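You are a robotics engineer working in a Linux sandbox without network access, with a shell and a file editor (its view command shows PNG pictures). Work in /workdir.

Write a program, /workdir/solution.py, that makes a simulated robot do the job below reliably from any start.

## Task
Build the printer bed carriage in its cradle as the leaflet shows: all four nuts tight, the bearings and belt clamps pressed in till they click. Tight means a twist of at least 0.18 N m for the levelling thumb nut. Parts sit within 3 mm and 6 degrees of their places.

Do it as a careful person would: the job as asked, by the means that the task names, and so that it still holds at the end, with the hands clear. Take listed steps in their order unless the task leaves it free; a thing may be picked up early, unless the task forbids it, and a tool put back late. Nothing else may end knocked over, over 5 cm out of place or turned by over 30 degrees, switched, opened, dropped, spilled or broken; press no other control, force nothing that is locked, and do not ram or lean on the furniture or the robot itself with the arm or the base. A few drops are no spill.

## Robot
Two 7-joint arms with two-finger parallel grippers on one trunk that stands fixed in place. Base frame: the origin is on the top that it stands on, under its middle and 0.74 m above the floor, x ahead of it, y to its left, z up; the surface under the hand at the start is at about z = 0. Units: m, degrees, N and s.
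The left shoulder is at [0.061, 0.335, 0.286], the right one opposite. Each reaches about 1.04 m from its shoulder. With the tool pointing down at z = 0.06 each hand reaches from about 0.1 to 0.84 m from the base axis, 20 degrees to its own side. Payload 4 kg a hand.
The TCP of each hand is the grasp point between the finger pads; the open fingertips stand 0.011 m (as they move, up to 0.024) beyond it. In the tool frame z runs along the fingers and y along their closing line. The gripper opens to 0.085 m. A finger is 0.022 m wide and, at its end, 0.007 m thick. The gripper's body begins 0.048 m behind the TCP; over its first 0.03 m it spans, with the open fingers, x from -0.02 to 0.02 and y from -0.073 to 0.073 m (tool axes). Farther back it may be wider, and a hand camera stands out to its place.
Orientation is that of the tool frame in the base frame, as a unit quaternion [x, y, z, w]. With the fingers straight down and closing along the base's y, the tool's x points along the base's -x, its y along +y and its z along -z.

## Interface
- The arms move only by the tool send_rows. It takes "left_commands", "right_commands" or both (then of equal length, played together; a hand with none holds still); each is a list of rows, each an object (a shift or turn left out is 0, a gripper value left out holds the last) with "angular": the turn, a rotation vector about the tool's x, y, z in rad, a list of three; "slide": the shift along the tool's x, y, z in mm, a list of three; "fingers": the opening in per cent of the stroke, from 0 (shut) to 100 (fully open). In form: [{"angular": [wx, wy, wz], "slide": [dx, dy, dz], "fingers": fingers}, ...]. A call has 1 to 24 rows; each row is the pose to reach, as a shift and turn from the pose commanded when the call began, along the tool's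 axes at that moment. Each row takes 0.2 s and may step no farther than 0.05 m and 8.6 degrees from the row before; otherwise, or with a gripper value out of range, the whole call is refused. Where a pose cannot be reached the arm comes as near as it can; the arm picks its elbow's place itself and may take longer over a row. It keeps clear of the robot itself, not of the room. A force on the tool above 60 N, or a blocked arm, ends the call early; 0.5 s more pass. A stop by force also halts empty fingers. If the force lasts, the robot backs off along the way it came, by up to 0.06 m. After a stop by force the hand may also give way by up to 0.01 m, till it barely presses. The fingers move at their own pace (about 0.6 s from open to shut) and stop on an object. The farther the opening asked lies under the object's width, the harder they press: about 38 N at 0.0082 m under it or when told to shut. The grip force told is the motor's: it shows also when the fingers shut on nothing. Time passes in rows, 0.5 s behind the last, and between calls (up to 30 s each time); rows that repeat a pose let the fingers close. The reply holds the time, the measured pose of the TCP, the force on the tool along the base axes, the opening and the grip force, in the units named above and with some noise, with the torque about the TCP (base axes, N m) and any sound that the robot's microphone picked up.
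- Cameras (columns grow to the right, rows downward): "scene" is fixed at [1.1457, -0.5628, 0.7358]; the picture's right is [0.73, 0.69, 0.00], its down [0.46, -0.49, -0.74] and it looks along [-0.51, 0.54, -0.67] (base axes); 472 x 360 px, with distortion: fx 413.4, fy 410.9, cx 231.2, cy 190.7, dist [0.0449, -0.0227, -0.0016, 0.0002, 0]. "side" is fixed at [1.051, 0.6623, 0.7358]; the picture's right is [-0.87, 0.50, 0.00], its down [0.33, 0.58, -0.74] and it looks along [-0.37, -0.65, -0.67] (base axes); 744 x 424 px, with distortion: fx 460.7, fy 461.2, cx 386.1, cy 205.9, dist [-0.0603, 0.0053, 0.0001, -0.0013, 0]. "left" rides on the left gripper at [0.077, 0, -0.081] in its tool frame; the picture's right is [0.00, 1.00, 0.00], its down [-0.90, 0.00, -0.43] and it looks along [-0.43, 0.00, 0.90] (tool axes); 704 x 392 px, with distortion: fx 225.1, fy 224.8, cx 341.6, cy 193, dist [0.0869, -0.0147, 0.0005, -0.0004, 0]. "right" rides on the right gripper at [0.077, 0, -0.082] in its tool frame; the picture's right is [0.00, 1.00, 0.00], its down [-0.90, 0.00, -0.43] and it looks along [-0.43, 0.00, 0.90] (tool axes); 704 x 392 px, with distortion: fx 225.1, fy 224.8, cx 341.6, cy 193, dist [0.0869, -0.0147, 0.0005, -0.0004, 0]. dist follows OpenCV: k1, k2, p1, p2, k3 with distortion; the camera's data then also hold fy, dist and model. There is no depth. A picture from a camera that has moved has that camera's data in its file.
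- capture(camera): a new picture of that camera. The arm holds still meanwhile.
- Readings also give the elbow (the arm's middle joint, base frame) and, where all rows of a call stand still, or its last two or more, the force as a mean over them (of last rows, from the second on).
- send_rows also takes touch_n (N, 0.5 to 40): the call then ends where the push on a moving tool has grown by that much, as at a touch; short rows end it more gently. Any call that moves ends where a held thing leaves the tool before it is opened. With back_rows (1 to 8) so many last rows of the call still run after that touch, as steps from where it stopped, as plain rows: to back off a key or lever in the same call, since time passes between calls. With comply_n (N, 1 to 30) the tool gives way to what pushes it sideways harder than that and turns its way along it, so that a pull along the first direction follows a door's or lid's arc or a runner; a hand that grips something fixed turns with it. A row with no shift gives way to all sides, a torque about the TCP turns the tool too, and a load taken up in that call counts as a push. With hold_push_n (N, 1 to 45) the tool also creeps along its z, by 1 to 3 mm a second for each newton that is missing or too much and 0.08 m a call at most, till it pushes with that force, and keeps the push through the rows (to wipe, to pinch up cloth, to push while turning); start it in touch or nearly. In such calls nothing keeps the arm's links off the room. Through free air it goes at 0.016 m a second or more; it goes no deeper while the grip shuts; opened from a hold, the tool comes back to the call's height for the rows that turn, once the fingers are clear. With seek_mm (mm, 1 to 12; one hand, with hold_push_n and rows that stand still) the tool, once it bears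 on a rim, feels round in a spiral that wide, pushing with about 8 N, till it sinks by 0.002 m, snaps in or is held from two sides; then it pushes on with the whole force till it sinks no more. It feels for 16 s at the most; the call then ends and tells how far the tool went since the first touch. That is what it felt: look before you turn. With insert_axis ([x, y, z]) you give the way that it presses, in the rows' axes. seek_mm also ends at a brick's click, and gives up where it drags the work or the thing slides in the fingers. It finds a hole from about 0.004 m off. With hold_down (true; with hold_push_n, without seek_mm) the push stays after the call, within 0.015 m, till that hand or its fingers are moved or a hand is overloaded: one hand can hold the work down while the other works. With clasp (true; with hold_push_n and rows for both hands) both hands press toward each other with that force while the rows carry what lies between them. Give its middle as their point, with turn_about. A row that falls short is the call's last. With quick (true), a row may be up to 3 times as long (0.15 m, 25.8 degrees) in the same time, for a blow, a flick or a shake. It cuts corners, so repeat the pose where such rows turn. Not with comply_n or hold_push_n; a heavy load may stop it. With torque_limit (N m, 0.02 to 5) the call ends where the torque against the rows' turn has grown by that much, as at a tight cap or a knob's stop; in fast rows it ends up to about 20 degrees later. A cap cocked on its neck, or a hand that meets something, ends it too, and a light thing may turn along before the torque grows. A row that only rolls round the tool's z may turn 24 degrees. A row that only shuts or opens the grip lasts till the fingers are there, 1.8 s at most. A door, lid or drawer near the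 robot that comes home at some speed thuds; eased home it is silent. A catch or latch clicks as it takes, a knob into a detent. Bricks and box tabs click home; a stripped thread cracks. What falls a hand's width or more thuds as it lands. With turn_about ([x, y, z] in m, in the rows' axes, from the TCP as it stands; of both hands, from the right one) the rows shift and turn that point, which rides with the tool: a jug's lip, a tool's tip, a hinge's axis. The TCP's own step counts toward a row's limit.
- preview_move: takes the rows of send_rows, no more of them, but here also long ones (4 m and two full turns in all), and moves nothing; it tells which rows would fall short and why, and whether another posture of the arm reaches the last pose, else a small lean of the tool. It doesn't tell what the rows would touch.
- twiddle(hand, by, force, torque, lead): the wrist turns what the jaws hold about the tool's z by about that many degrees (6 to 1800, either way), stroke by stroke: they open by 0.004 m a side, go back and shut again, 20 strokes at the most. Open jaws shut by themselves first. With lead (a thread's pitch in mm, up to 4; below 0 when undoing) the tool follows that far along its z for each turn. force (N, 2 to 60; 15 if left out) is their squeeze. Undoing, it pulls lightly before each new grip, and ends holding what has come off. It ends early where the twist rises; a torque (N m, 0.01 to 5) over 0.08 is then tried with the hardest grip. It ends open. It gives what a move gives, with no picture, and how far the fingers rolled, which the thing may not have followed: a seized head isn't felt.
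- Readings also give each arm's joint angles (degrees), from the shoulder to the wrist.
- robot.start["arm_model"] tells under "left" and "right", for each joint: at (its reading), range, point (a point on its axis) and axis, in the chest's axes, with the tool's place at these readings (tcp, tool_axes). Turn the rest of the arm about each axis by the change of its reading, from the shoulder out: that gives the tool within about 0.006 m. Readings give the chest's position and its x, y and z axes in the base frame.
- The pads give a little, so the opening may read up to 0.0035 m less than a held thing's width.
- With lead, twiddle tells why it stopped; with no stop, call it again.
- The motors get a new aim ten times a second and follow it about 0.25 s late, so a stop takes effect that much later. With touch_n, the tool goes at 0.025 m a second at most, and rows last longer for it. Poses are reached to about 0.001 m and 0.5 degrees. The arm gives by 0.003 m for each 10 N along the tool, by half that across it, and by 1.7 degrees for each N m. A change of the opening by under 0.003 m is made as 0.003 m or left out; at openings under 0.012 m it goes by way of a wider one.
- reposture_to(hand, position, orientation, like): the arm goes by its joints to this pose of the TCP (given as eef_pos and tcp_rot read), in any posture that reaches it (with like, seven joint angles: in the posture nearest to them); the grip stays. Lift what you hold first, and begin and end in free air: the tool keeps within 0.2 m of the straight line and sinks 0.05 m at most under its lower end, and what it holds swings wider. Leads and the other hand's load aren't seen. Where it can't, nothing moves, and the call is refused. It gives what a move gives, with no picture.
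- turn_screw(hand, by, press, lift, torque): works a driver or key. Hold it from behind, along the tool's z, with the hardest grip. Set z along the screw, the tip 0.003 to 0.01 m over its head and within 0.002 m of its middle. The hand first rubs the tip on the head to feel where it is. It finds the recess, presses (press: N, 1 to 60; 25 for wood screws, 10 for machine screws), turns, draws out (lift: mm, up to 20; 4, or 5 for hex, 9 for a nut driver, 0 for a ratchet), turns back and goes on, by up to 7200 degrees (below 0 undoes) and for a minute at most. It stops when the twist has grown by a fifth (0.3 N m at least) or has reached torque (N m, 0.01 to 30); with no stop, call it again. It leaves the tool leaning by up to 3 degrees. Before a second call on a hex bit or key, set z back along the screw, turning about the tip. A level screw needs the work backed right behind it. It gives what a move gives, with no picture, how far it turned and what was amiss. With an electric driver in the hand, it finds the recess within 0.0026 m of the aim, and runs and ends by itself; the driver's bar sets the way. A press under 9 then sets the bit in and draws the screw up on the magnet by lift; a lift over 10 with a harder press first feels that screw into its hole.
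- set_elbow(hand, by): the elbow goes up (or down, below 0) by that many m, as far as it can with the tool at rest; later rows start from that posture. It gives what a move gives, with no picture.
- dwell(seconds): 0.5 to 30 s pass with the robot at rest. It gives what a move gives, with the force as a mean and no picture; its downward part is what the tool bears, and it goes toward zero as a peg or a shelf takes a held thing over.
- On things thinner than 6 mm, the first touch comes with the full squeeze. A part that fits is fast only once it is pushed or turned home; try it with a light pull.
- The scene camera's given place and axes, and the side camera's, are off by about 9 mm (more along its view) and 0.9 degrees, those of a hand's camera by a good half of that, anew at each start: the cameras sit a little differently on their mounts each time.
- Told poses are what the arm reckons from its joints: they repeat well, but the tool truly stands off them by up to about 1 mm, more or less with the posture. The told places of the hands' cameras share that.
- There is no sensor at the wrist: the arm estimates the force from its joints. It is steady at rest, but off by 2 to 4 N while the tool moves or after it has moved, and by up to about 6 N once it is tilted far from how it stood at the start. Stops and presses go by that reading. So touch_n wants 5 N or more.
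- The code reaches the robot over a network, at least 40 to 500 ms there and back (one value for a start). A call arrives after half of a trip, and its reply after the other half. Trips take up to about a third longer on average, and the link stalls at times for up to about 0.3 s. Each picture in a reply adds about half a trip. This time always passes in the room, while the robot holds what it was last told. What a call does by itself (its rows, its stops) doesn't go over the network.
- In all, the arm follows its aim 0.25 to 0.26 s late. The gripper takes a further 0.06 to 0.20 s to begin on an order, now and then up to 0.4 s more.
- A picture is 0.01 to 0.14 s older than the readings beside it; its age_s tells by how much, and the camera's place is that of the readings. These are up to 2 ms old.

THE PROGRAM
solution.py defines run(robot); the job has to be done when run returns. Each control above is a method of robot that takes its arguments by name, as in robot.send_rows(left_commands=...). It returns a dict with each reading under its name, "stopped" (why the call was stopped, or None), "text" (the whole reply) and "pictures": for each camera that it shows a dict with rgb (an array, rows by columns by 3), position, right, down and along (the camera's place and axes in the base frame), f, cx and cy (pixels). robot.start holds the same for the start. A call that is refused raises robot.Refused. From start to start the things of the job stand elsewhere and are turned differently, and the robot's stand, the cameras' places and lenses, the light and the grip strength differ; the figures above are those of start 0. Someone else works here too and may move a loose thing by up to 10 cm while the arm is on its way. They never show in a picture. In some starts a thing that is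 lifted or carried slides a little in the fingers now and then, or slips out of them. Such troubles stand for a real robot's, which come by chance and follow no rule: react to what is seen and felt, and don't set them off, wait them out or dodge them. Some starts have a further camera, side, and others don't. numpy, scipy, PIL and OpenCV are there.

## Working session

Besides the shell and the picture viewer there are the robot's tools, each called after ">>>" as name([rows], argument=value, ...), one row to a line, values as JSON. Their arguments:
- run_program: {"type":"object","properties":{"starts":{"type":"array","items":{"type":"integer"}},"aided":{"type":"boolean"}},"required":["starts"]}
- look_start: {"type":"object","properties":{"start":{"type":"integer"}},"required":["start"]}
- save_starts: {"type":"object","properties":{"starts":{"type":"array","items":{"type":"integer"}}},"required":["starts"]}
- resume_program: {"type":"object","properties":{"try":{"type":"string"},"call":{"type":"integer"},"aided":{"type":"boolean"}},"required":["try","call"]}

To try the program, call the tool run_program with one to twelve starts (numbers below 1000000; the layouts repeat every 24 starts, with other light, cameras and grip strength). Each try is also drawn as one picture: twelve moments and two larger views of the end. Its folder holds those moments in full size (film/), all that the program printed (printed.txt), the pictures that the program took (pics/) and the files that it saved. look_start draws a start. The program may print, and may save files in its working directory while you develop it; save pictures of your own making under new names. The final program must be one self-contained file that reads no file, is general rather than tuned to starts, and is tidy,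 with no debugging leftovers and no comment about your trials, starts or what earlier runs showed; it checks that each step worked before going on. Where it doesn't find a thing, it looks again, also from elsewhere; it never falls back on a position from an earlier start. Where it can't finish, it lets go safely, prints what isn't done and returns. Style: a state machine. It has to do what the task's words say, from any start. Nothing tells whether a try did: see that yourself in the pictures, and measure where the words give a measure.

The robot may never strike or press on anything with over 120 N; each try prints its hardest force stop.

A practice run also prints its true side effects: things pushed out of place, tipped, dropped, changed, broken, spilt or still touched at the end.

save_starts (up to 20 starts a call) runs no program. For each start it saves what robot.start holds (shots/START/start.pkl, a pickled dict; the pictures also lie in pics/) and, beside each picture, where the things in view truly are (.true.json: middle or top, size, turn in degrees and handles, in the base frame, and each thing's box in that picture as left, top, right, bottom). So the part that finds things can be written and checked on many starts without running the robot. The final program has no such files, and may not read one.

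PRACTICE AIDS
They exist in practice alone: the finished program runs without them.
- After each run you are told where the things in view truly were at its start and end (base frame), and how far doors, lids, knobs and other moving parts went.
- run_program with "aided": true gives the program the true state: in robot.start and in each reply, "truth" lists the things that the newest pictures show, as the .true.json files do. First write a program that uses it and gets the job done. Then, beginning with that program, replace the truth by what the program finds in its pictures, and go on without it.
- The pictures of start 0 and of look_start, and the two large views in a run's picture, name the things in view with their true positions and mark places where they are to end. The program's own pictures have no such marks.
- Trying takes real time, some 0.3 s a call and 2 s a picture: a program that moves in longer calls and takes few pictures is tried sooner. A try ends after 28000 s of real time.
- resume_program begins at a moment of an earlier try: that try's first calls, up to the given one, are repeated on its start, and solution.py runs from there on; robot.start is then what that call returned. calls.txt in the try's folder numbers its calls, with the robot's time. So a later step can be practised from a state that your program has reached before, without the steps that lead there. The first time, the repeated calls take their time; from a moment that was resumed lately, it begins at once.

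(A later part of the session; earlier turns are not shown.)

>>> resume_program(try="015_start0", call=550, aided=true)

```text
start 0: the program ran to its end; ended at 1357 s after 43 calls; force stops 0; side effects: none; picture: runs/016_start0/film.png
truly, at the start (base frame, m): heated bed middle [0.745, -0.249, 0.017], turned 92.0 degrees; levelling spring middle [0.621, -0.111, 0.01], turned -41.0 degrees; levelling spring middle [0.575, 0.116, 0.01], turned -86.0 degrees; levelling spring middle [0.595, -0.251, 0.01], turned 16.0 degrees; levelling spring middle [0.542, -0.29, 0.01], turned -25.0 degrees; carriage plate middle [0.687, 0.358, 0.009], turned 1.0 degrees; levelling thumb nut middle [0.493, 0.234, 0.007], turned 101.0 degrees; levelling thumb nut middle [0.474, 0.076, 0.007], turned 55.0 degrees; levelling thumb nut middle [0.498, 0.39, 0.007], turned -35.0 degrees; levelling thumb nut middle [0.517, 0.164, 0.007], turned 167.0 degrees; linear bearing middle [0.472, -0.034, 0.008], turned 153.0 degrees; belt clamp middle [0.839, 0.19, 0.008], turned 72.0 degrees; linear bearing middle [0.491, -0.374, 0.008], turned 101.0 degrees; belt clamp middle [0.565, -0.025, 0.008], turned -10.0 degrees; leaflet middle [0.288, 0.066, 0.133], turned 91.0 degrees; bearing rest middle [0.505, -0.145, 0.006], turned 90.0 degrees
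truly, at the end (base frame, m): heated bed middle [0.69, 0.069, 0.027], turned 90.0 degrees; levelling spring middle [0.626, -0.015, 0.023], turned 49.0 degrees; levelling spring middle [0.754, -0.017, 0.023], turned -70.0 degrees; carriage plate middle [0.691, 0.069, 0.042], turned -90.0 degrees; levelling thumb nut middle [0.754, 0.154, 0.043], turned 48.0 degrees; levelling thumb nut middle [0.753, -0.016, 0.043], turned 76.0 degrees; levelling thumb nut middle [0.628, 0.155, 0.043], turned 165.0 degrees; levelling thumb nut middle [0.627, -0.015, 0.043], turned 96.0 degrees; linear bearing middle [0.647, 0.069, 0.048], turned 90.0 degrees; belt clamp middle [0.839, 0.19, 0.008], turned 72.0 degrees; linear bearing middle [0.491, -0.374, 0.008], turned 101.0 degrees; belt clamp middle [0.565, -0.025, 0.008], turned -10.0 degrees; bearing rest middle [0.505, -0.145, 0.006], turned 90.0 degrees; leaflet middle [0.288, 0.066, 0.133], turned 91.0 degrees
bearing -0.0979532905325542
Traceback (most recent call last):
  File "solution.py", line 1451, in run
    try: experiment(robot)
         ~~~~~~~~~~^^^^^^^
  File "solution.py", line 1479, in experiment
    h.let_go(); p.pose = place; p.fitted = True
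    ~~~~~~~~^^
  File "solution.py", line 1329, in let_go
    self.arm.go(raised(tool, 0.012), over(tool), stride=0.008)
    ~~~~~~~~~~~^^^^^^^^^^^^^^^^^^^^^^^^^^^^^^^^^^^^^^^^^^^^^^^
  File "solution.py", line 916, in go
    raise Trouble(f"the {self.hand} arm did not arrive: {stopped or 'it fell short'}")
<run_path>.Trouble: the left arm did not arrive: it fell short
```

```bash
cd /workdir && grep 'truth\|seat\|CHECK\|PRESS\|lowered\|Trouble' runs/016_start0/log.txt | cut -c1-230 | tr -s ' '
```

```text
[554 1310s] measure linear bearing sup 0.85 n 50 moved (0.4 0.1 -0.0 | 0.0 -0.0 0.8) mid [471.72 -34.85 7.5 ] yaw 151.9 truth ([0.472, -0.034, 0.008], 153.0, 0)
[567 1326s] seat linear bearing sup 0.69 n 22 slip (-0.5 -0.4 0.4 | 0.5 0.2 -0.2) seen-seat (-0.6 0.1 -0.4 | -0.1 0.4 0.3)
[567 1326s] measure carriage plate sup 0.55 n 290 moved (-0.2 -0.1 0.0 | -0.0 -0.0 0.1) mid [690.41 68.62 42. ] yaw -90.7 truth ([0.691, 0.069, 0.042], -91.0, 0)
[573 1334s] CHECKPOINT bearing_on 573
[574 1335s] PRESS 1 height -0.1 F [-2.4 0.8 5.6] []
[575 1336s] PRESS 2 height -0.1 F [-2.8 1.1 7. ] []
[576 1337s] PRESS 3 height -0.2 F [-2.8 1. 7. ] []
[577 1338s] PRESS 4 height -0.2 F [-3.7 1.5 8.6] []
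[578 1340s] PRESS 5 height -0.2 F [-4.4 1.8 10.1] []
[579 1341s] PRESS 6 height -0.2 F [-5.1 2.1 11.6] []
[580 1342s] PRESS 7 height -0.2 F [-5.7 2.4 13. ] []
[581 1343s] PRESS 8 height -0.2 F [-6.3 2.8 14.8] []
[582 1344s] PRESS 9 height -0.2 F [-7.2 3.1 16.3] []
[583 1345s] PRESS 10 height -0.2 F [-7.8 3.5 17.6] []
[584 1346s] PRESS 11 height -0.2 F [-8.4 3.8 18.9] []
[585 1348s] PRESS 12 height -0.2 F [-7.3 2.9 19.7] ['heard: snap']
[586 1349s] PRESS 13 height -0.2 F [-8. 3.2 21.2] []
[587 1350s] PRESS 14 height -0.2 F [-8.6 3.5 22.6] []
[588 1351s] PRESS 15 height -6.0 F [-15.2 6.5 37.4] []
[590 1352s] truth ([0.648, 0.069, 0.047], 90.0, 2)
 raise Trouble(f"the {self.hand} arm did not arrive: {stopped or 'it fell short'}")
<run_path>.Trouble: the left arm did not arrive: it fell short
```

```bash
cd /workdir && wc -l src/*.py dev/*.py && ls runs | tail -30
```

```text
   143 src/a_geometry.py
   107 src/b_robot.py
   109 src/c_view.py
   154 src/d_fit.py
   184 src/e_parts.py
   122 src/ee_find.py
   161 src/f_arm.py
   165 src/g_station.py
   103 src/h_plan.py
    69 src/i_handle.py
     8 dev/build.py
    42 dev/calib0.py
    24 dev/cam.py
    16 dev/col.py
    18 dev/colplot.py
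    25 dev/colstat.py
    25 dev/crad.py
    27 dev/edge.py
    85 dev/hooks.py
    65 dev/kin.py
    41 dev/lib0.py
   129 dev/lib1.py
    63 dev/load.py
    39 dev/m1.py
    13 dev/m2.py
    23 dev/meas.py
     4 dev/mkstate.py
    13 dev/mont.py
    18 dev/plot.py
    60 dev/sil.py
     9 dev/sv.py
    26 dev/t_cal.py
    18 dev/t_clamp.py
     7 dev/t_clamp2.py
    27 dev/t_find.py
    22 dev/t_lens.py
    47 dev/t_plan.py
    18 dev/t_start.py
    14 dev/t_swing.py
     5 dev/t_v.py
    14 dev/truth.py
     9 dev/tv.py
    35 dev/x_base.py
    57 dev/x_first.py
    22 dev/x_nut.py
    12 dev/x_nut2.py
    41 dev/x_nut3.py
    40 dev/x_press.py
    22 dev/x_step.py
    23 dev/x_survey.py
  2523 total
003_start7
004_start0
005_start0
006_start0
007_start0
007_start7
008_start1
008_start10
008_start12
008_start15
008_start19
008_start21
008_start22
008_start5
008_start6
008_start9
009_start0
010_start0
011_start0
012_start0
013_start0
014_start0
015_start0
016_start0
```

```bash
cd /workdir && cat src/a_geometry.py src/b_robot.py src/c_view.py
```

```text
"""Builds the printer bed carriage in its cradle.

Order of work, as on the leaflet: bed, springs, carriage plate, thumb nuts, bearings, belt clamps.
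Lengths are in metres and angles in radians; part drawings are given in millimetres.
A pose is a 4 x 4 matrix in the base frame unless said otherwise.
"""
from collections import namedtuple
from dataclasses import dataclass
from itertools import product

import cv2
import numpy as np
from scipy.optimize import least_squares
from scipy.sparse.csgraph import dijkstra
from scipy.spatial.transform import Rotation

MM = 0.001
DEG = np.pi / 180
X, Y, Z = np.eye(3)


class Trouble(Exception):
    """A step did not go as planned."""


# ---------------------------------------------------------------- geometry

def pose(position=(0, 0, 0), turn=(0, 0, 0)):
    matrix = np.eye(4)
    matrix[:3, :3] = Rotation.from_rotvec(turn).as_matrix()
    matrix[:3, 3] = position
    return matrix


def shift(x=0.0, y=0.0, z=0.0):
    return pose((x, y, z))


def spin(axis, angle):
    return pose(turn=axis * angle)


def inverse(matrix):
    return np.linalg.inv(matrix)


def carry(matrix, points):
    return np.asarray(points) @ matrix[:3, :3].T + matrix[:3, 3]


def placed(matrix, solids):
    return [carry(matrix, solid) for solid in solids]


def turn_of(matrix):
    return Rotation.from_matrix(matrix[:3, :3]).as_rotvec()


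def yaw_of(matrix):
    return np.arctan2(matrix[1, 0], matrix[0, 0])


def tilt_of(matrix):
    return np.arccos(np.clip(matrix[2, 2], -1, 1))


def norm(vectors):
    return np.linalg.norm(vectors, axis=-1)


def apart(first, second):
    """Level distance between two poses."""
    return norm(first[:2, 3] - second[:2, 3])


def between(first, second, share):
    blend = first @ pose(turn=share * turn_of(inverse(first) @ second))
    blend[:3, 3] = first[:3, 3] + share * (second[:3, 3] - first[:3, 3])
    return blend


def raised(matrix, height):
    return shift(z=height) @ matrix


def pointing(heading, lean):
    """The tool pointing down, its camera toward the heading and its fingers leaning that way."""
    return spin(Z, heading) @ spin(Y, -lean) @ spin(X, np.pi)


def block(x0, x1, y0, y1, z0, z1):
    """Corners of a box drawn in millimetres."""
    return np.array(list(product((x0, x1), (y0, y1), (z0, z1)))) * MM


def rod(x, y, z0, z1, radius, sides=24):
    """Corners of an upright cylinder drawn in millimetres."""
    angles = np.arange(sides) * 2 * np.pi / sides
    return np.array([(x + radius * np.cos(a), y + radius * np.sin(a), z) for z in (z0, z1) for a in angles]) * MM


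def covers(place, solids, point, margin=0.0):
    """Whether a point lies over or under the outline box of some solids."""
    corners, local = np.vstack(solids)[:, :2], carry(inverse(place), point)[:2]
    return bool((local >= corners.min(0) - margin).all() and (local <= corners.max(0) + margin).all())


def balls_of(solids):
    """Points all over the outline boxes of some solids, as balls of no size."""
    points = [np.array(list(product(*(np.linspace(low, high, int((high - low) / 0.025) + 2)
                                      for low, high in zip(solid.min(0), solid.max(0)))))) for solid in solids]
    return np.pad(np.vstack(points), ((0, 0), (0, 1)))


class Obstacles:
    """Boxes and balls that the arm has to keep off."""

    def __init__(self):
        self.frames, self.halves = [], []
        self.balls = np.zeros((0, 4))

    def add(self, place, solids):
        for solid in solids:
            low, high = solid.min(0), solid.max(0)
            self.frames.append(inverse(place @ pose((low + high) / 2))[:3])
            self.halves.append((high - low) / 2)

    def add_balls(self, balls):
        self.balls = np.vstack([self.balls, balls])

    def gaps(self, balls):
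        """For each of these balls (x, y, z, radius), the gap to the nearest obstacle."""
        centres = balls[:, :3]
        frames = np.array(self.frames)
        beyond = np.abs(centres @ frames[:, :, :3].transpose(0, 2, 1) + frames[:, None, :, 3])
        beyond -= np.array(self.halves)[:, None]
        to_boxes = norm(np.maximum(beyond, 0)) + np.minimum(beyond.max(-1), 0)
        to_balls = norm(centres - self.balls[:, None, :3]) - self.balls[:, 3:]
        return np.vstack([to_boxes, to_balls]).min(0) - balls[:, 3]

    def clearance(self, balls):
        """The least gap between any of these balls and the obstacles or the bench."""
        return min(self.gaps(balls).min(), (balls[:, 2] - balls[:, 3]).min())
# ---------------------------------------------------------------- the robot's build

STROKE = 0.085
PAD_HALF_WIDTH = 0.011
PAD_THICKNESS = 0.007
PAD_LENGTH = 0.0375
CAMERA_AT = np.array([0.077, 0.0, -0.081])
CAMERA_LOOKS = np.array([-0.43, 0.0, 0.903])
CAMERA_DOWN = np.array([-0.903, 0.0, -0.43])
HAND_BALLS = np.array([(0, 22, -69, 21), (0, -22, -69, 21), (0, 0, -105, 39), (0, 0, -140, 43), (0, 0, -180, 48),
                       (0, 0, -225, 52), (0, 0, -268, 58), (0, 0, -310, 68), (82, 0, -92, 30),
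                       (50, 0, -120, 24), (50, 0, -168, 34)]) * MM
TRUNK = [block(-85, 85, -85, 85, 0, 130), block(-60, 60, -60, 60, 0, 900)]

# For each joint: the range that may be used and the range that is comfortable, in degrees.
JOINT_USABLE = np.array([(-165, 165), (-20, 110), (-1, 1), (17, 141), (-140, 140), (14, 112), (-163, 163)]) * DEG
JOINT_EASY = np.array([(-120, 120), (0, 80), (-1, 1), (45, 125), (-50, 50), (35, 95), (-100, 100)]) * DEG
JOINT_STRAIN = np.array([0.3, 1.0, 0.0, 12.0, 0.6, 7.0, 1.0])


def reach_of_fingers(opening):
    """How far the fingertips stand beyond the TCP; the pads swing on links as they shut."""
    link, open_offset = 0.05715, 0.0376
    offset = open_offset - (STROKE - opening) / 2
    return 0.0105 + np.sqrt(link ** 2 - offset ** 2) - np.sqrt(link ** 2 - open_offset ** 2)


def hand_balls(opening):
    """The hand as balls (x, y, z, radius) in the tool frame; the pads are a lattice of points."""
    tip, half = reach_of_fingers(opening), opening / 2
    finger = [(x, half + y, tip - z, 0.0) for x in np.linspace(-PAD_HALF_WIDTH, PAD_HALF_WIDTH, 6)
              for y in (0, PAD_THICKNESS / 2, PAD_THICKNESS) for z in (0, 0.005, 0.011, 0.018)]
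    finger += [(0, half + 0.007, tip - 0.018, 0.007), (0, half + 0.009, tip - 0.032, 0.011),
               (0, half + 0.013, tip - 0.050, 0.017), (0, 0.5 * half + 0.031, -0.066, 0.021)]
    finger = np.array(finger)
    return np.vstack([finger, finger * (1, -1, 1, 1), HAND_BALLS])


def finger_solids(opening):
    """The fingers as they hide things from the hand's camera, in the tool frame."""
    tip, half = reach_of_fingers(opening) / MM, opening / 2 / MM
    pad = block(-11, 11, half, half + 7, tip - 38, tip - 1)
    holder = np.vstack([block(-7, 7, half, half + 13, tip - 12, tip - 11),
                        block(-13, 13, half + 2, half + 20, tip - 50, tip - 42)])
    links = np.vstack([block(-19, 19, half + 2, half + 24, tip - 44, tip - 42), block(-20, 20, 8, 80, -62, -60),
                       block(-15, 15, half + 20, half + 44, tip - 56, tip - 48)])
    palm = block(-25, 25, 0, 40, -70, -51)
    return [solid * (1, side, 1) for solid in (pad, holder, links, palm) for side in (1, -1)]


def moved_balls(matrix, balls):
    return np.column_stack([carry(matrix, balls[:, :3]), balls[:, 3]])


class Kinematics:
    """One arm's joints, with a closed solution for the posture that has the elbow straight up."""

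    def __init__(self, model, readings):
        chest = pose(readings["chest position"])
        chest[:3, :3] = np.array(readings["chest axes"]).T
        self.points = carry(chest, model["point"])
        self.axes = np.array(model["axis"]) @ chest[:3, :3].T
        self.axes /= norm(self.axes)[:, None]
        self.tool = chest @ pose(model["tcp"], Rotation.from_matrix(np.array(model["tool_axes"]).T).as_rotvec())
        self.points, self.axes, self.tool = self.forward(-np.radians(model["at"]))
        self.signs = np.sign(self.axes[:, 1] + self.axes[:, 2])
        self.shoulder = np.append(self.points[0, :2], self.points[1, 2])
        self.upper_arm, self.forearm, self.hand = np.diff(np.append(self.points[1::2, 2], self.tool[2, 3]))

    def forward(self, joints):
        """Points on the joints, their axes and the tool's pose."""
        motion = np.eye(4)
        points, axes = [], []
        for point, axis, step in zip(self.points, self.axes,
                                     Rotation.from_rotvec(self.axes * joints[:, None]).as_matrix()):
            points.append(carry(motion, point))
            axes.append(motion[:3, :3] @ axis)
            motion[:3, 3] += motion[:3, :3] @ (point - step @ point)
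            motion[:3, :3] = motion[:3, :3] @ step
        return np.array(points), np.array(axes), motion @ self.tool

    def solve(self, poses):
        """Joint angles and strain for each pose; the strain is infinite for a pose out of reach."""
        poses = np.reshape(poses, (-1, 4, 4))
        wrist = poses[:, :3, 3] - self.hand * poses[:, :3, 2] - self.shoulder
        swing = np.arctan2(wrist[:, 1], wrist[:, 0])
        cosine = (norm(wrist) ** 2 - self.upper_arm ** 2 - self.forearm ** 2) / (2 * self.upper_arm * self.forearm)
        elbow = np.arccos(np.clip(cosine, -1, 1))
        lift = np.arctan2(norm(wrist[:, :2]), wrist[:, 2]) - np.arctan2(
            self.forearm * np.sin(elbow), self.upper_arm + self.forearm * np.cos(elbow))
        forearm = Rotation.from_euler("ZY", np.column_stack([swing, lift + elbow])).as_matrix()
        rest = forearm.transpose(0, 2, 1) @ poses[:, :3, :3] @ self.tool[:3, :3].T
        joints = np.column_stack([swing, lift, 0 * lift, elbow, np.arctan2(rest[:, 1, 2], rest[:, 0, 2]),
                                  np.arccos(np.clip(rest[:, 2, 2], -1, 1)), np.arctan2(rest[:, 2, 1], -rest[:, 2, 0])])
        strain = (joints - np.clip(joints, *JOINT_EASY.T)) ** 2 @ JOINT_STRAIN
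        strain[(joints != np.clip(joints, *JOINT_USABLE.T)).any(1)] = np.inf
        return joints * self.signs, strain

    def link_balls(self, joints):
        """Upper arm and forearm as balls, and the tool's pose."""
        points, _, tool = self.forward(joints)
        shoulder, elbow, wrist = points[1::2]
        centres = [shoulder + share * (elbow - shoulder) for share in np.linspace(0.3, 1, 6)]
        centres += [elbow + share * (wrist - elbow) for share in np.linspace(0.2, 0.8, 4)]
        return np.column_stack([centres, np.full(len(centres), 0.062)]), tool


# ---------------------------------------------------------------- pictures

class View:
    """A picture with its camera's pose; `screens` are solids in front of it, such as the fingers."""

    def __init__(self, picture, gains=np.ones(3)):
        self.rgb = picture["rgb"]
        self.balance(gains)
        axes = np.column_stack([picture["right"], picture["down"], picture["along"]])
        self.pose = pose(picture["position"], Rotation.from_matrix(axes).as_rotvec())
        self.focal = np.array([picture["f"], picture.get("fy", picture["f"])], float)
        self.centre = np.array([picture["cx"], picture["cy"]], float)
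        self.distortion = np.array(picture.get("dist", np.zeros(5)), float)
        self.size = np.array(self.rgb.shape[1::-1])
        self.tool = None
        self.screens = []

    @property
    def eye(self):
        return self.pose[:3, 3]

    def mount(self, mount):
        """Sets where the camera sits on the tool."""
        self.pose = self.tool @ mount

    def balance(self, gains):
        self.rgb = (self.rgb * gains).astype(np.float32)
        self.maps = {}

    def map(self, colour):
        """How much each pixel has a colour."""
        if colour not in self.maps:
            self.maps[colour] = colour(self.rgb).astype(np.float32)
        return self.maps[colour]

    def flatten(self, points):
        """Where the points would show without the lens's distortion, per unit of focal length."""
        local = (np.asarray(points) - self.eye) @ self.pose[:3, :3]
        return local[..., :2] / np.maximum(local[..., 2:], 0.002)

    def project(self, points):
        flat = self.flatten(points)
        x, y = flat[..., 0], flat[..., 1]
        k1, k2, p1, p2, k3 = self.distortion
        square = np.minimum(x * x + y * y, 3.0)
        radial = 1 + square * (k1 + square * (k2 + square * k3))
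        bent = np.stack([x * radial + 2 * p1 * x * y + p2 * (square + 2 * np.minimum(x * x, 3.0)),
                         y * radial + 2 * p2 * x * y + p1 * (square + 2 * np.minimum(y * y, 3.0))], -1)
        return bent * self.focal + self.centre

    def meet(self, pixel, height):
        """Where the sight line through a pixel comes down to a height."""
        lens = np.array([(self.focal[0], 0, self.centre[0]), (0, self.focal[1], self.centre[1]), (0, 0, 1)])
        sight = self.pose[:3, :3] @ np.append(cv2.undistortPoints(np.array([[pixel]], float), lens, self.distortion), 1)
        return self.eye + sight * (height - self.eye[2]) / min(sight[2], -0.001)

    def inside(self, pixels, margin=0):
        return ((pixels >= margin) & (pixels <= self.size - 1 - margin)).all(-1)

    def shows(self, point, mask):
        pixel = self.project(point)
        return bool(self.inside(pixel) and mask[int(pixel[1]), int(pixel[0])])

    def paint(self, solids):
        """A mask of the pixels that these convex solids cover."""
        mask = np.zeros(self.rgb.shape[:2], np.uint8)
        for solid in solids:
            ring = solid[cv2.convexHull(self.flatten(solid).astype(np.float32), returnPoints=False)[:, 0]]
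            shares = np.linspace(0, 1, 4, endpoint=False)[:, None]
            ring = (ring[:, None] + shares * (np.roll(ring, -1, 0) - ring)[:, None]).reshape(-1, 3)
            corners = np.clip(self.project(ring), -3000, 3000)
            cv2.fillPoly(mask, [np.round(corners * 16).astype(np.int32)], 1, shift=4)
        return mask > 0

    def clear(self, screens=()):
        """A mask of the pixels that no screen hides."""
        return ~widen(self.paint([*self.screens, *screens]), 2)


class Chart:
    """A level grid over the bench, on which pictures are laid out as if seen from straight above."""

    def __init__(self, middle, half_size, cell, height):
        self.cell, self.height = cell, height
        self.origin = np.asarray(middle[:2]) - half_size
        xs, ys = (np.arange(int(2 * half / cell) + 1) * cell for half in np.broadcast_to(half_size, 2))
        self.points = np.stack(np.broadcast_arrays(self.origin[0] + xs[:, None], self.origin[1] + ys, height), -1)

    def overlay(self, views, colour, screens=()):
        """How much each cell has a colour, as a mean over the views that show it; steep and near views count most."""
        total, weights = 0.0, 1e-6
        for view in views:
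            pixels = view.project(self.points).astype(np.float32)
            shown = cv2.remap(view.clear(screens).astype(np.float32), pixels, None, cv2.INTER_NEAREST)
            weight = shown * (view.eye[2] / norm(self.points - view.eye) ** 2) ** 2
            total = total + weight * cv2.remap(view.map(colour), pixels, None, cv2.INTER_LINEAR)
            weights = weights + weight
        return (total / weights).astype(np.float32)


def widen(mask, pixels):
    return cv2.dilate(mask.astype(np.uint8), np.ones((2 * pixels + 1, 2 * pixels + 1), np.uint8)) > 0


def soft(value, low, high):
    """0 at `low` and beyond, rising to 1 at `high` and beyond."""
    return np.clip((value - low) / (high - low), 0, 1)
```

```bash
cd /workdir && cat src/d_fit.py src/e_parts.py
```

```text
# ---------------------------------------------------------------- fitting drawings to pictures

def match(chart, evidence, wanted, unwanted, yaws):
    """The place where the evidence fills the wanted shapes and avoids the others; gives its pose and score."""
    half = int(max(norm(solid[:, :2]).max() for solid in wanted + unwanted) / chart.cell) + 1
    best = (np.eye(4), -np.inf)
    for yaw in yaws:
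        masks = np.zeros((2, 2 * half + 1, 2 * half + 1), np.float32)
        for mask, solids in zip(masks, (wanted, unwanted)):
            for solid in solids:
                corners = carry(spin(Z, yaw), solid)[:, 1::-1] / chart.cell + half
                cv2.fillConvexPoly(mask, cv2.convexHull(np.round(corners * 16).astype(np.int32)), 1, shift=4)
        masks[1] *= 1 - masks[0]
        kernel = masks[0] / masks[0].sum() - masks[1] / masks[1].sum()
        scores = cv2.filter2D(evidence, -1, kernel, borderType=cv2.BORDER_CONSTANT)
        cell = np.unravel_index(scores.argmax(), scores.shape)
        if scores[cell] > best[1]:
            best = (shift(*chart.points[cell][:2]) @ spin(Z, yaw), float(scores[cell]))
    return best


def outline(view, solids, screens, spacing=2.5):
    """Points on the visible outline of a group of convex solids, and the outward directions in the picture."""
    hulls = []
    for solid in [*solids, *screens]:
        flat = view.flatten(solid) * view.focal[0]
        order = cv2.convexHull(flat.astype(np.float32), returnPoints=False)[:, 0]
        sides = np.roll(flat[order], -1, 0) - flat[order]
        lengths = np.maximum(norm(sides), 1e-6)
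        hulls.append((solid[order], flat[order], sides[:, ::-1] * (1, -1) / lengths[:, None], lengths))
    points, normals = [], []
    for index, (ring, _, outward, lengths) in enumerate(hulls[:len(solids)]):
        ends = np.cumsum(lengths)
        along = np.arange(spacing / 2, ends[-1], max(spacing, ends[-1] / 400))
        side = np.searchsorted(ends, along)
        shares = 1 - (ends[side] - along) / lengths[side]
        samples = ring[side] + shares[:, None] * (np.roll(ring, -1, 0) - ring)[side]
        probes = view.flatten(samples) * view.focal[0] + 1.5 * outward[side]
        keep = view.inside(view.project(samples), 6)
        for other, (_, corners, walls, _) in enumerate(hulls):
            if other != index:
                keep &= (probes @ walls.T - (corners * walls).sum(1)).max(1) > (1.0 if other < len(solids) else 2.5)
        points.append(samples[keep])
        normals.append(outward[side][keep])
    return np.vstack(points), np.vstack(normals)


def sample_across(image, pixels, normals, steps):
    """The image along short lines through the pixels, averaged over a narrow band."""
    lines = pixels[:, None] + steps[:, None] * normals[:, None]
    sideways = normals[:, None, ::-1] * (1, -1)
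    return np.mean([cv2.remap(image, (lines + side * sideways).astype(np.float32), None, cv2.INTER_LINEAR,
                              borderMode=cv2.BORDER_REPLICATE) for side in (-0.8, 0, 0.8)], 0)


def find_edges(rgb, likeness, pixels, normals, reach):
    """Where a colour ends along each normal, to a fraction of a pixel, and whether it clearly ends there."""
    steps = np.arange(-reach - 1.5, reach + 1.6, 0.5)
    profile = sample_across(likeness, pixels, normals, steps)
    drops = (profile[:, :-6] - profile[:, 6:]) * (1 - 0.25 * (steps[3:-3] / reach) ** 2)
    edges = pixels + steps[3:-3][drops.argmax(1), None] * normals
    found = drops.max(1) > 0.3
    window = np.arange(-2.25, 2.3, 0.5)
    for _ in range(2):
        colours = sample_across(rgb, edges, normals, window)
        inner, outer = colours[:, :1], colours[:, -1:]
        share = ((colours - outer) * (inner - outer)).sum(-1) / (((inner - outer) ** 2).sum(-1) + 1e-9)
        edges = edges + np.clip(0.5 * share.sum(1) - 2.5, -1, 1)[:, None] * normals
    return edges, found


def measure_outline(view, layers, place, reach, screens=()):
    """Pairs points of a drawing with the edges in the picture: points, normals, edges and how many were sought."""
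    pairs, sought = [np.zeros((0, 7))], 0
    for layer in layers:
        points, normals = outline(view, placed(place, layer.solids),
                                  [*placed(place, layer.screens), *view.screens, *screens])
        if len(points):
            edges, found = find_edges(view.rgb, view.map(layer.colour), view.project(points), normals, reach)
            pairs.append(np.hstack([carry(inverse(place), points), normals, edges])[found])
            sought += len(points)
    pairs = np.vstack(pairs)
    return pairs[:, :3], pairs[:, 3:5], pairs[:, 5:], sought


Layer = namedtuple("Layer", "colour solids screens", defaults=((),))
Fit = namedtuple("Fit", "pose support count")


def fit(views, layers, guess, frame, spread, reaches=(6, 4, 2, 2), screens=()):
    """Moves a drawing till its outline lies on the edges in the pictures.

    `spread` tells how far the guess may be off along and about the axes of `frame`, in millimetres and degrees.
    The support is the share of the outline that ends up on an edge.
    """
    def moved(change):
        return frame @ pose(change[:3] * spread[:3] * MM, change[3:] * spread[3:] * DEG) @ inverse(frame) @ guess

    def misses(change):
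        place = moved(change)
        return np.concatenate([((view.project(carry(place, points)) - edges) * normals).sum(1)
                               for view, (points, normals, edges, _) in zip(views, pairs)])

    change = np.zeros(6)
    for reach in reaches:
        pairs = [measure_outline(view, layers, moved(change), reach, screens) for view in views]
        if sum(len(pair[0]) for pair in pairs) < 6:
            return Fit(guess, 0.0, 0)
        for scale in (reach / 2, reach / 4, max(reach / 8, 0.5), max(reach / 8, 0.5)):
            miss = misses(change)
            slopes = np.column_stack([(misses(change + 0.01 * step) - miss) / 0.01 for step in np.eye(6)])
            weighted = slopes.T / (1 + (miss / scale) ** 2)
            change = change - np.linalg.solve(weighted @ slopes + np.eye(6), weighted @ miss + change)
    count = int((np.abs(misses(change)) < 1.0).sum())
    return Fit(moved(change), count / sum(pair[3] for pair in pairs), count)


def resemblance(view, layer, place, clear):
    """How well a colour fills the shape of a drawing and ends at its outline, from 0 to 1; None if it is hidden."""
    corners = view.project(carry(place, np.vstack(layer.solids)))
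    if view.inside(corners).mean() < 0.5:
        return None
    left, top = np.maximum(corners.min(0).astype(int) - 8, 0)
    right, bottom = corners.max(0).astype(int) + 9
    window = np.s_[top:bottom, left:right]
    shape = view.paint(placed(place, layer.solids))[window]
    likeness, shown = view.map(layer.colour)[window], clear[window]
    if (shape & shown).sum() <= 0.5 * shape.sum():
        return None
    rim = widen(shape, int(np.clip(np.sqrt(shape.sum()) / 4, 2, 7))) & ~shape
    return float(likeness[shape & shown].mean() - likeness[rim & shown].sum() / max((rim & shown).sum(), 1))


def calibrate(views, mount, cradle):
    """Finds how a hand's camera sits on the tool from views of the cradle's mat; gives that and the cradle."""
    def unpack(values):
        return (mount @ pose(values[:3] * MM, values[3:6] * DEG),
                cradle @ pose((*values[6:8] * MM, 0), Z * values[8] * DEG))

    def misses(values):
        camera, place = unpack(values)
        for view in views:
            view.mount(camera)
        return np.concatenate([((view.project(carry(place, points)) - edges) * normals).sum(1) + values[9]
                               for view, (points, normals, edges, _) in zip(views, pairs)] + [0.05 * values])

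    values = np.zeros(10)
    for reach in (16, 10, 5, 3, 2):
        pairs = [measure_outline(view, MAT, unpack(values)[1], reach) for view in views]
        values = least_squares(misses, values, loss="soft_l1", f_scale=0.3).x
        support = (np.abs(misses(values)) < 0.8).sum() / (sum(pair[3] for pair in pairs) + 10)
    if support < 0.6:
        raise Trouble("the cradle's mat does not show clearly")
    return unpack(values)
# ---------------------------------------------------------------- colours

def tint(rgb):
    """Hue in degrees (-180 to 180), saturation and value."""
    hue, saturation, value = np.moveaxis(cv2.cvtColor(rgb, cv2.COLOR_RGB2HSV), -1, 0)
    return (hue + 180) % 360 - 180, saturation, value


def green(rgb):
    red, middle, blue = np.moveaxis(rgb, -1, 0)
    return soft((middle - red) / (middle + 20), 0.02, 0.16) * soft((middle - blue) / (middle + 20), -0.1, 0.0)


def crimson(rgb):
    hue, saturation, value = tint(rgb)
    return soft(hue, 11, 6) * soft(hue, -30, -20) * soft(saturation, 0.25, 0.4) * soft(value, 20, 40)


def orange(rgb):
    hue, saturation, value = tint(rgb)
    return (soft(hue - 15 * saturation, 17.5, 13.5) * soft(hue, 4, 9) * soft(saturation, 0.25, 0.4)
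            * soft(value, 20, 40))


def heater(rgb):
    hue, saturation, _ = tint(rgb)
    return soft(hue - 15 * saturation, 17.5, 13.5) * soft(hue, -20, -10) * soft(saturation, 0.18, 0.4)


def yellow(rgb):
    hue, saturation, _ = tint(rgb)
    coils = soft(hue, 35, 40) * soft(hue, 70, 60) * soft(saturation, 0.45, 0.6)
    return cv2.morphologyEx(coils, cv2.MORPH_CLOSE, cv2.getStructuringElement(cv2.MORPH_ELLIPSE, (5, 5)))


def grey(rgb):
    red, middle, blue = np.moveaxis(rgb, -1, 0)
    return soft((red - blue) / (red + 15), 0.3, 0.15) * soft((middle - red) / (middle + 20), 0.16, 0.08)


def dark(rgb):
    return grey(rgb) * soft(rgb[..., 0] / np.percentile(rgb[::4, ::4, 0], 75), 0.9, 0.7)


def pale(rgb):
    return grey(rgb) * soft(rgb[..., 0] / np.percentile(rgb[::4, ::4, 0], 75), 0.6, 0.9)


# ---------------------------------------------------------------- the bench

CORNERS = list(product((1, -1), repeat=2))
MAT_TOP = 0.010
STOPS = ([block(sx * 37, sx * 63, sy * 79, sy * 88, 0, 20) for sx, sy in CORNERS]
         + [block(sx * 101, sx * 110, sy * 25, sy * 51, 0, 20) for sx, sy in CORNERS])
BOARD = block(-121, 121, -99, 99, 0, 10)
MAT = [Layer(green, [block(-100, 100, -78, 78, 9.9, 10)], STOPS)]

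# Patches of the mat, of its board and of the bench, with their colours under neutral light.
SWATCHES = [([block(-95, 95, -72, 72, 9.9, 10)], (0.73, 1, 0.79)),
            ([block(-30, 30, side * 84, side * 94, 9.9, 10) for side in (1, -1)], (1.18, 1, 0.73)),
            ([block(-400, 400, side * 115, side * 170, 0, 0.1) for side in (1, -1)], (1.33, 1, 0.68))]

# The leaflet's frame is the middle of its foot line, with x toward the reader.
LEAFLET = [block(-195, -step * 17, -215, 215, step * 33.5, step * 33.5 + 33.5) for step in range(8)]

# The bench's frame is the cradle's middle, with x away from the robot. Stock stands behind the work,
# and other people's things beside it.
SURROUNDINGS = [block(-600, -365, -700, 700, 0, 100), block(-600, 250, 660, 1500, 0, 270)]
WORKPLACE = block(-370, 210, -620, 640, 0, 0)
OVERVIEW = [(0.03, 0.3, 0), (-0.18, 0.3, 0), (0.03, -0.3, 0), (-0.18, -0.3, 0)]
LEAFLET_ANYWHERE = [solid * (1, 1.7, 1) - (0.27, 0, 0) for solid in LEAFLET]


# ---------------------------------------------------------------- the parts

Grasp = namedtuple("Grasp", "tool width cost")
LEANS = np.arange(-37.5, 46, 7.5) * DEG
HALF_TURN = [np.eye(4), spin(Z, np.pi)]
ANY_TURN = [spin(Z, angle) for angle in np.arange(0, 360, 15) * DEG]


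@dataclass(eq=False)
class Kind:
    """A sort of part: how it looks, the room it takes, the ways it can lie, and how it may be held."""
    name: str
    count: int
    layers: list
    bulk: list
    rests: list
    symmetries: list
    grasps: list


def pinch(heading, lean, width, corner, cost=0.0):
    """A grasp with the lowest corner of the pads at `corner`: so far behind the part's axis, and so high."""
    side = 1 if lean >= 0 else -1
    tool = (spin(Z, heading * DEG) @ shift(-side * corner[0] * MM, 0, corner[1] * MM) @ pointing(0, lean)
            @ shift(side * PAD_HALF_WIDTH, 0, -reach_of_fingers(width * MM)))
    return Grasp(tool, width * MM, cost + 0.8 * lean ** 2)


def top_grasps(heading, width, floor, cost=0.0):
    """Grasps from above at several leans, with the pads reaching down to a height."""
    return [pinch(heading, lean, width, (11 * np.cos(lean) * (1 - abs(lean) / (50 * DEG)), floor), cost)
            for lean in LEANS]


def tipping_grasps(heading, width, half_depth):
    """Slanted grasps whose pads clear the bench both when the part lies and when it stands."""
    return [pinch(heading, side * lean, width, (22 * np.cos(lean) - half_depth + 2, 2))
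            for lean in np.arange(30, 66, 5) * DEG for side in (1, -1)]


def lying_grasps(lying, grasps):
    """Grasps that are drawn for a part as it lies, from either side, in the part's own frame."""
    return [grasp._replace(tool=inverse(lying) @ turn @ grasp.tool) for grasp in grasps for turn in HALF_TURN]


BED_TOP = 4
STUD_TOP = 34
STUDS = [(sx * 85, sy * 63) for sx, sy in ((1, 1), (-1, -1), (-1, 1), (1, -1))]
TERMINAL = block(-15.5, 15.5, -11, 11, BED_TOP, 18)
STUD_RODS = [rod(x, y, BED_TOP, STUD_TOP, 2.5, 8) for x, y in STUDS]
BED = Kind(
    "heated bed", 1,
    [Layer(heater, [block(-96.8, 96.8, -74.5, 74.5, BED_TOP - 0.1, BED_TOP)], [TERMINAL, *STUD_RODS])],
    [block(-100, 100, -78, 78, 0, BED_TOP), TERMINAL, *STUD_RODS],
    [np.eye(4)], HALF_TURN,
    top_grasps(0, 22, BED_TOP + 2.5) + top_grasps(90, 31, BED_TOP + 2.5))

SPRING_LENGTH = 20
COIL = rod(0, 0, 0, SPRING_LENGTH, 6)
COIL_LYING = shift(-0.01, 0, 0.006) @ spin(Y, 90 * DEG)
SPRING = Kind(
    "levelling spring", 4, [Layer(yellow, [COIL])], [COIL],
    [np.eye(4), COIL_LYING],
    ANY_TURN + [shift(z=SPRING_LENGTH * MM) @ spin(X, np.pi) @ turn for turn in ANY_TURN],
    top_grasps(0, 12, 7) + tipping_grasps(0, 12, 6) + lying_grasps(COIL_LYING, top_grasps(0, 12, 1.5)))

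PLATE_TOP = 4
PLATE_ARMS = [carry(shift(x * MM, y * MM) @ spin(Z, np.arctan2(np.sign(y) * 0.466, np.sign(x))),
                    block(-50, 0, -8.2, 8.2, 0, PLATE_TOP)) for x, y in STUDS]
PLATE_BODY = [block(-45.5, 45.5, -59.5, 59.5, 0, PLATE_TOP), *PLATE_ARMS,
              *(rod(x, y, 0, PLATE_TOP, 12.5) for x, y in STUDS)]
PLATE_FITTINGS = ([block(-33.5, 33.5, -9.6, 9.6, PLATE_TOP, 13), block(-12, 12, -9.5, 9.5, PLATE_TOP, 15)]
                  + [block(-25, 25, y - 5.6, y + 5.6, PLATE_TOP, 7) for y in (44, -44)]
                  + [block(sx * 24.5, sx * 27, sy * 33, sy * 55, PLATE_TOP, 12.7) for sx, sy in CORNERS]
                  + [block(sx * 14.5, sx * 24.5, y + sy * 8.2, y + sy * 11.3, PLATE_TOP, 18)
                     for sx, sy in CORNERS for y in (44, -44)])
PLATE = Kind(
    "carriage plate", 1,
    [Layer(dark, PLATE_BODY, PLATE_FITTINGS), Layer(green, PLATE_FITTINGS)], PLATE_BODY + PLATE_FITTINGS,
    [np.eye(4)], HALF_TURN,
    top_grasps(0, 19, PLATE_TOP + 2) + top_grasps(90, 67, PLATE_TOP + 2))

WHEEL = rod(0, 0, 3, 13, 15.5)
NUT = Kind(
    "thumb nut", 4, [Layer(crimson, [WHEEL])], [WHEEL, rod(0, 0, 0, 3, 6)],
    [np.eye(4)], ANY_TURN,
    top_grasps(0, 31, 2.5))

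# The bearing's frame is its middle, with x along its bore. Only its top looks grey: the rest mirrors the bench.
SLEEVE = carry(spin(Y, 90 * DEG), rod(0, 0, -22.5, 22.5, 7.5))
SHINE = np.vstack([SLEEVE[SLEEVE[:, 2] > 4.5 * MM], carry(spin(Y, 90 * DEG), rod(-1.7, 0, -14, 14, 5.8))])
BEARING = Kind(
    "linear bearing", 2, [Layer(grey, [SHINE])], [SLEEVE],
    [shift(z=0.0075)], HALF_TURN,
    top_grasps(90, 45, -0.5) + top_grasps(0, 15, -5, cost=0.3))

# The clamp's frame is the end of its tongue, with z toward its head.
CLAMP_SHAPE = [block(-7, 7, -6, 6, 0, 10), block(-9, 9, -8, 8, 10, 20)]
CLAMP_LYING = shift(0, 0.01, 0.008) @ spin(X, 90 * DEG)
CLAMP = Kind(
    "belt clamp", 2, [Layer(orange, CLAMP_SHAPE)], CLAMP_SHAPE,
    [CLAMP_LYING, np.eye(4)], HALF_TURN,
    top_grasps(90, 18, 12.5) + top_grasps(0, 16, 12.5) + tipping_grasps(90, 18, 8)
    + lying_grasps(CLAMP_LYING, top_grasps(90, 18, 2) + top_grasps(0, 20, 2, cost=0.5)
                   + top_grasps(90, 18, 11.2, cost=1.0) + top_grasps(0, 20, 11.2, cost=2.0)))

TRAY = block(-30, 30, -40, 40, 7.9, 8)
REST = Kind("bearing rest", 1, [Layer(grey, [TRAY])], [block(-30, 30, -40, 40, 0, 12)], [np.eye(4)], HALF_TURN, [])

FLAT = (BED, PLATE, REST)
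SMALL = (SPRING, NUT, BEARING, CLAMP)
```

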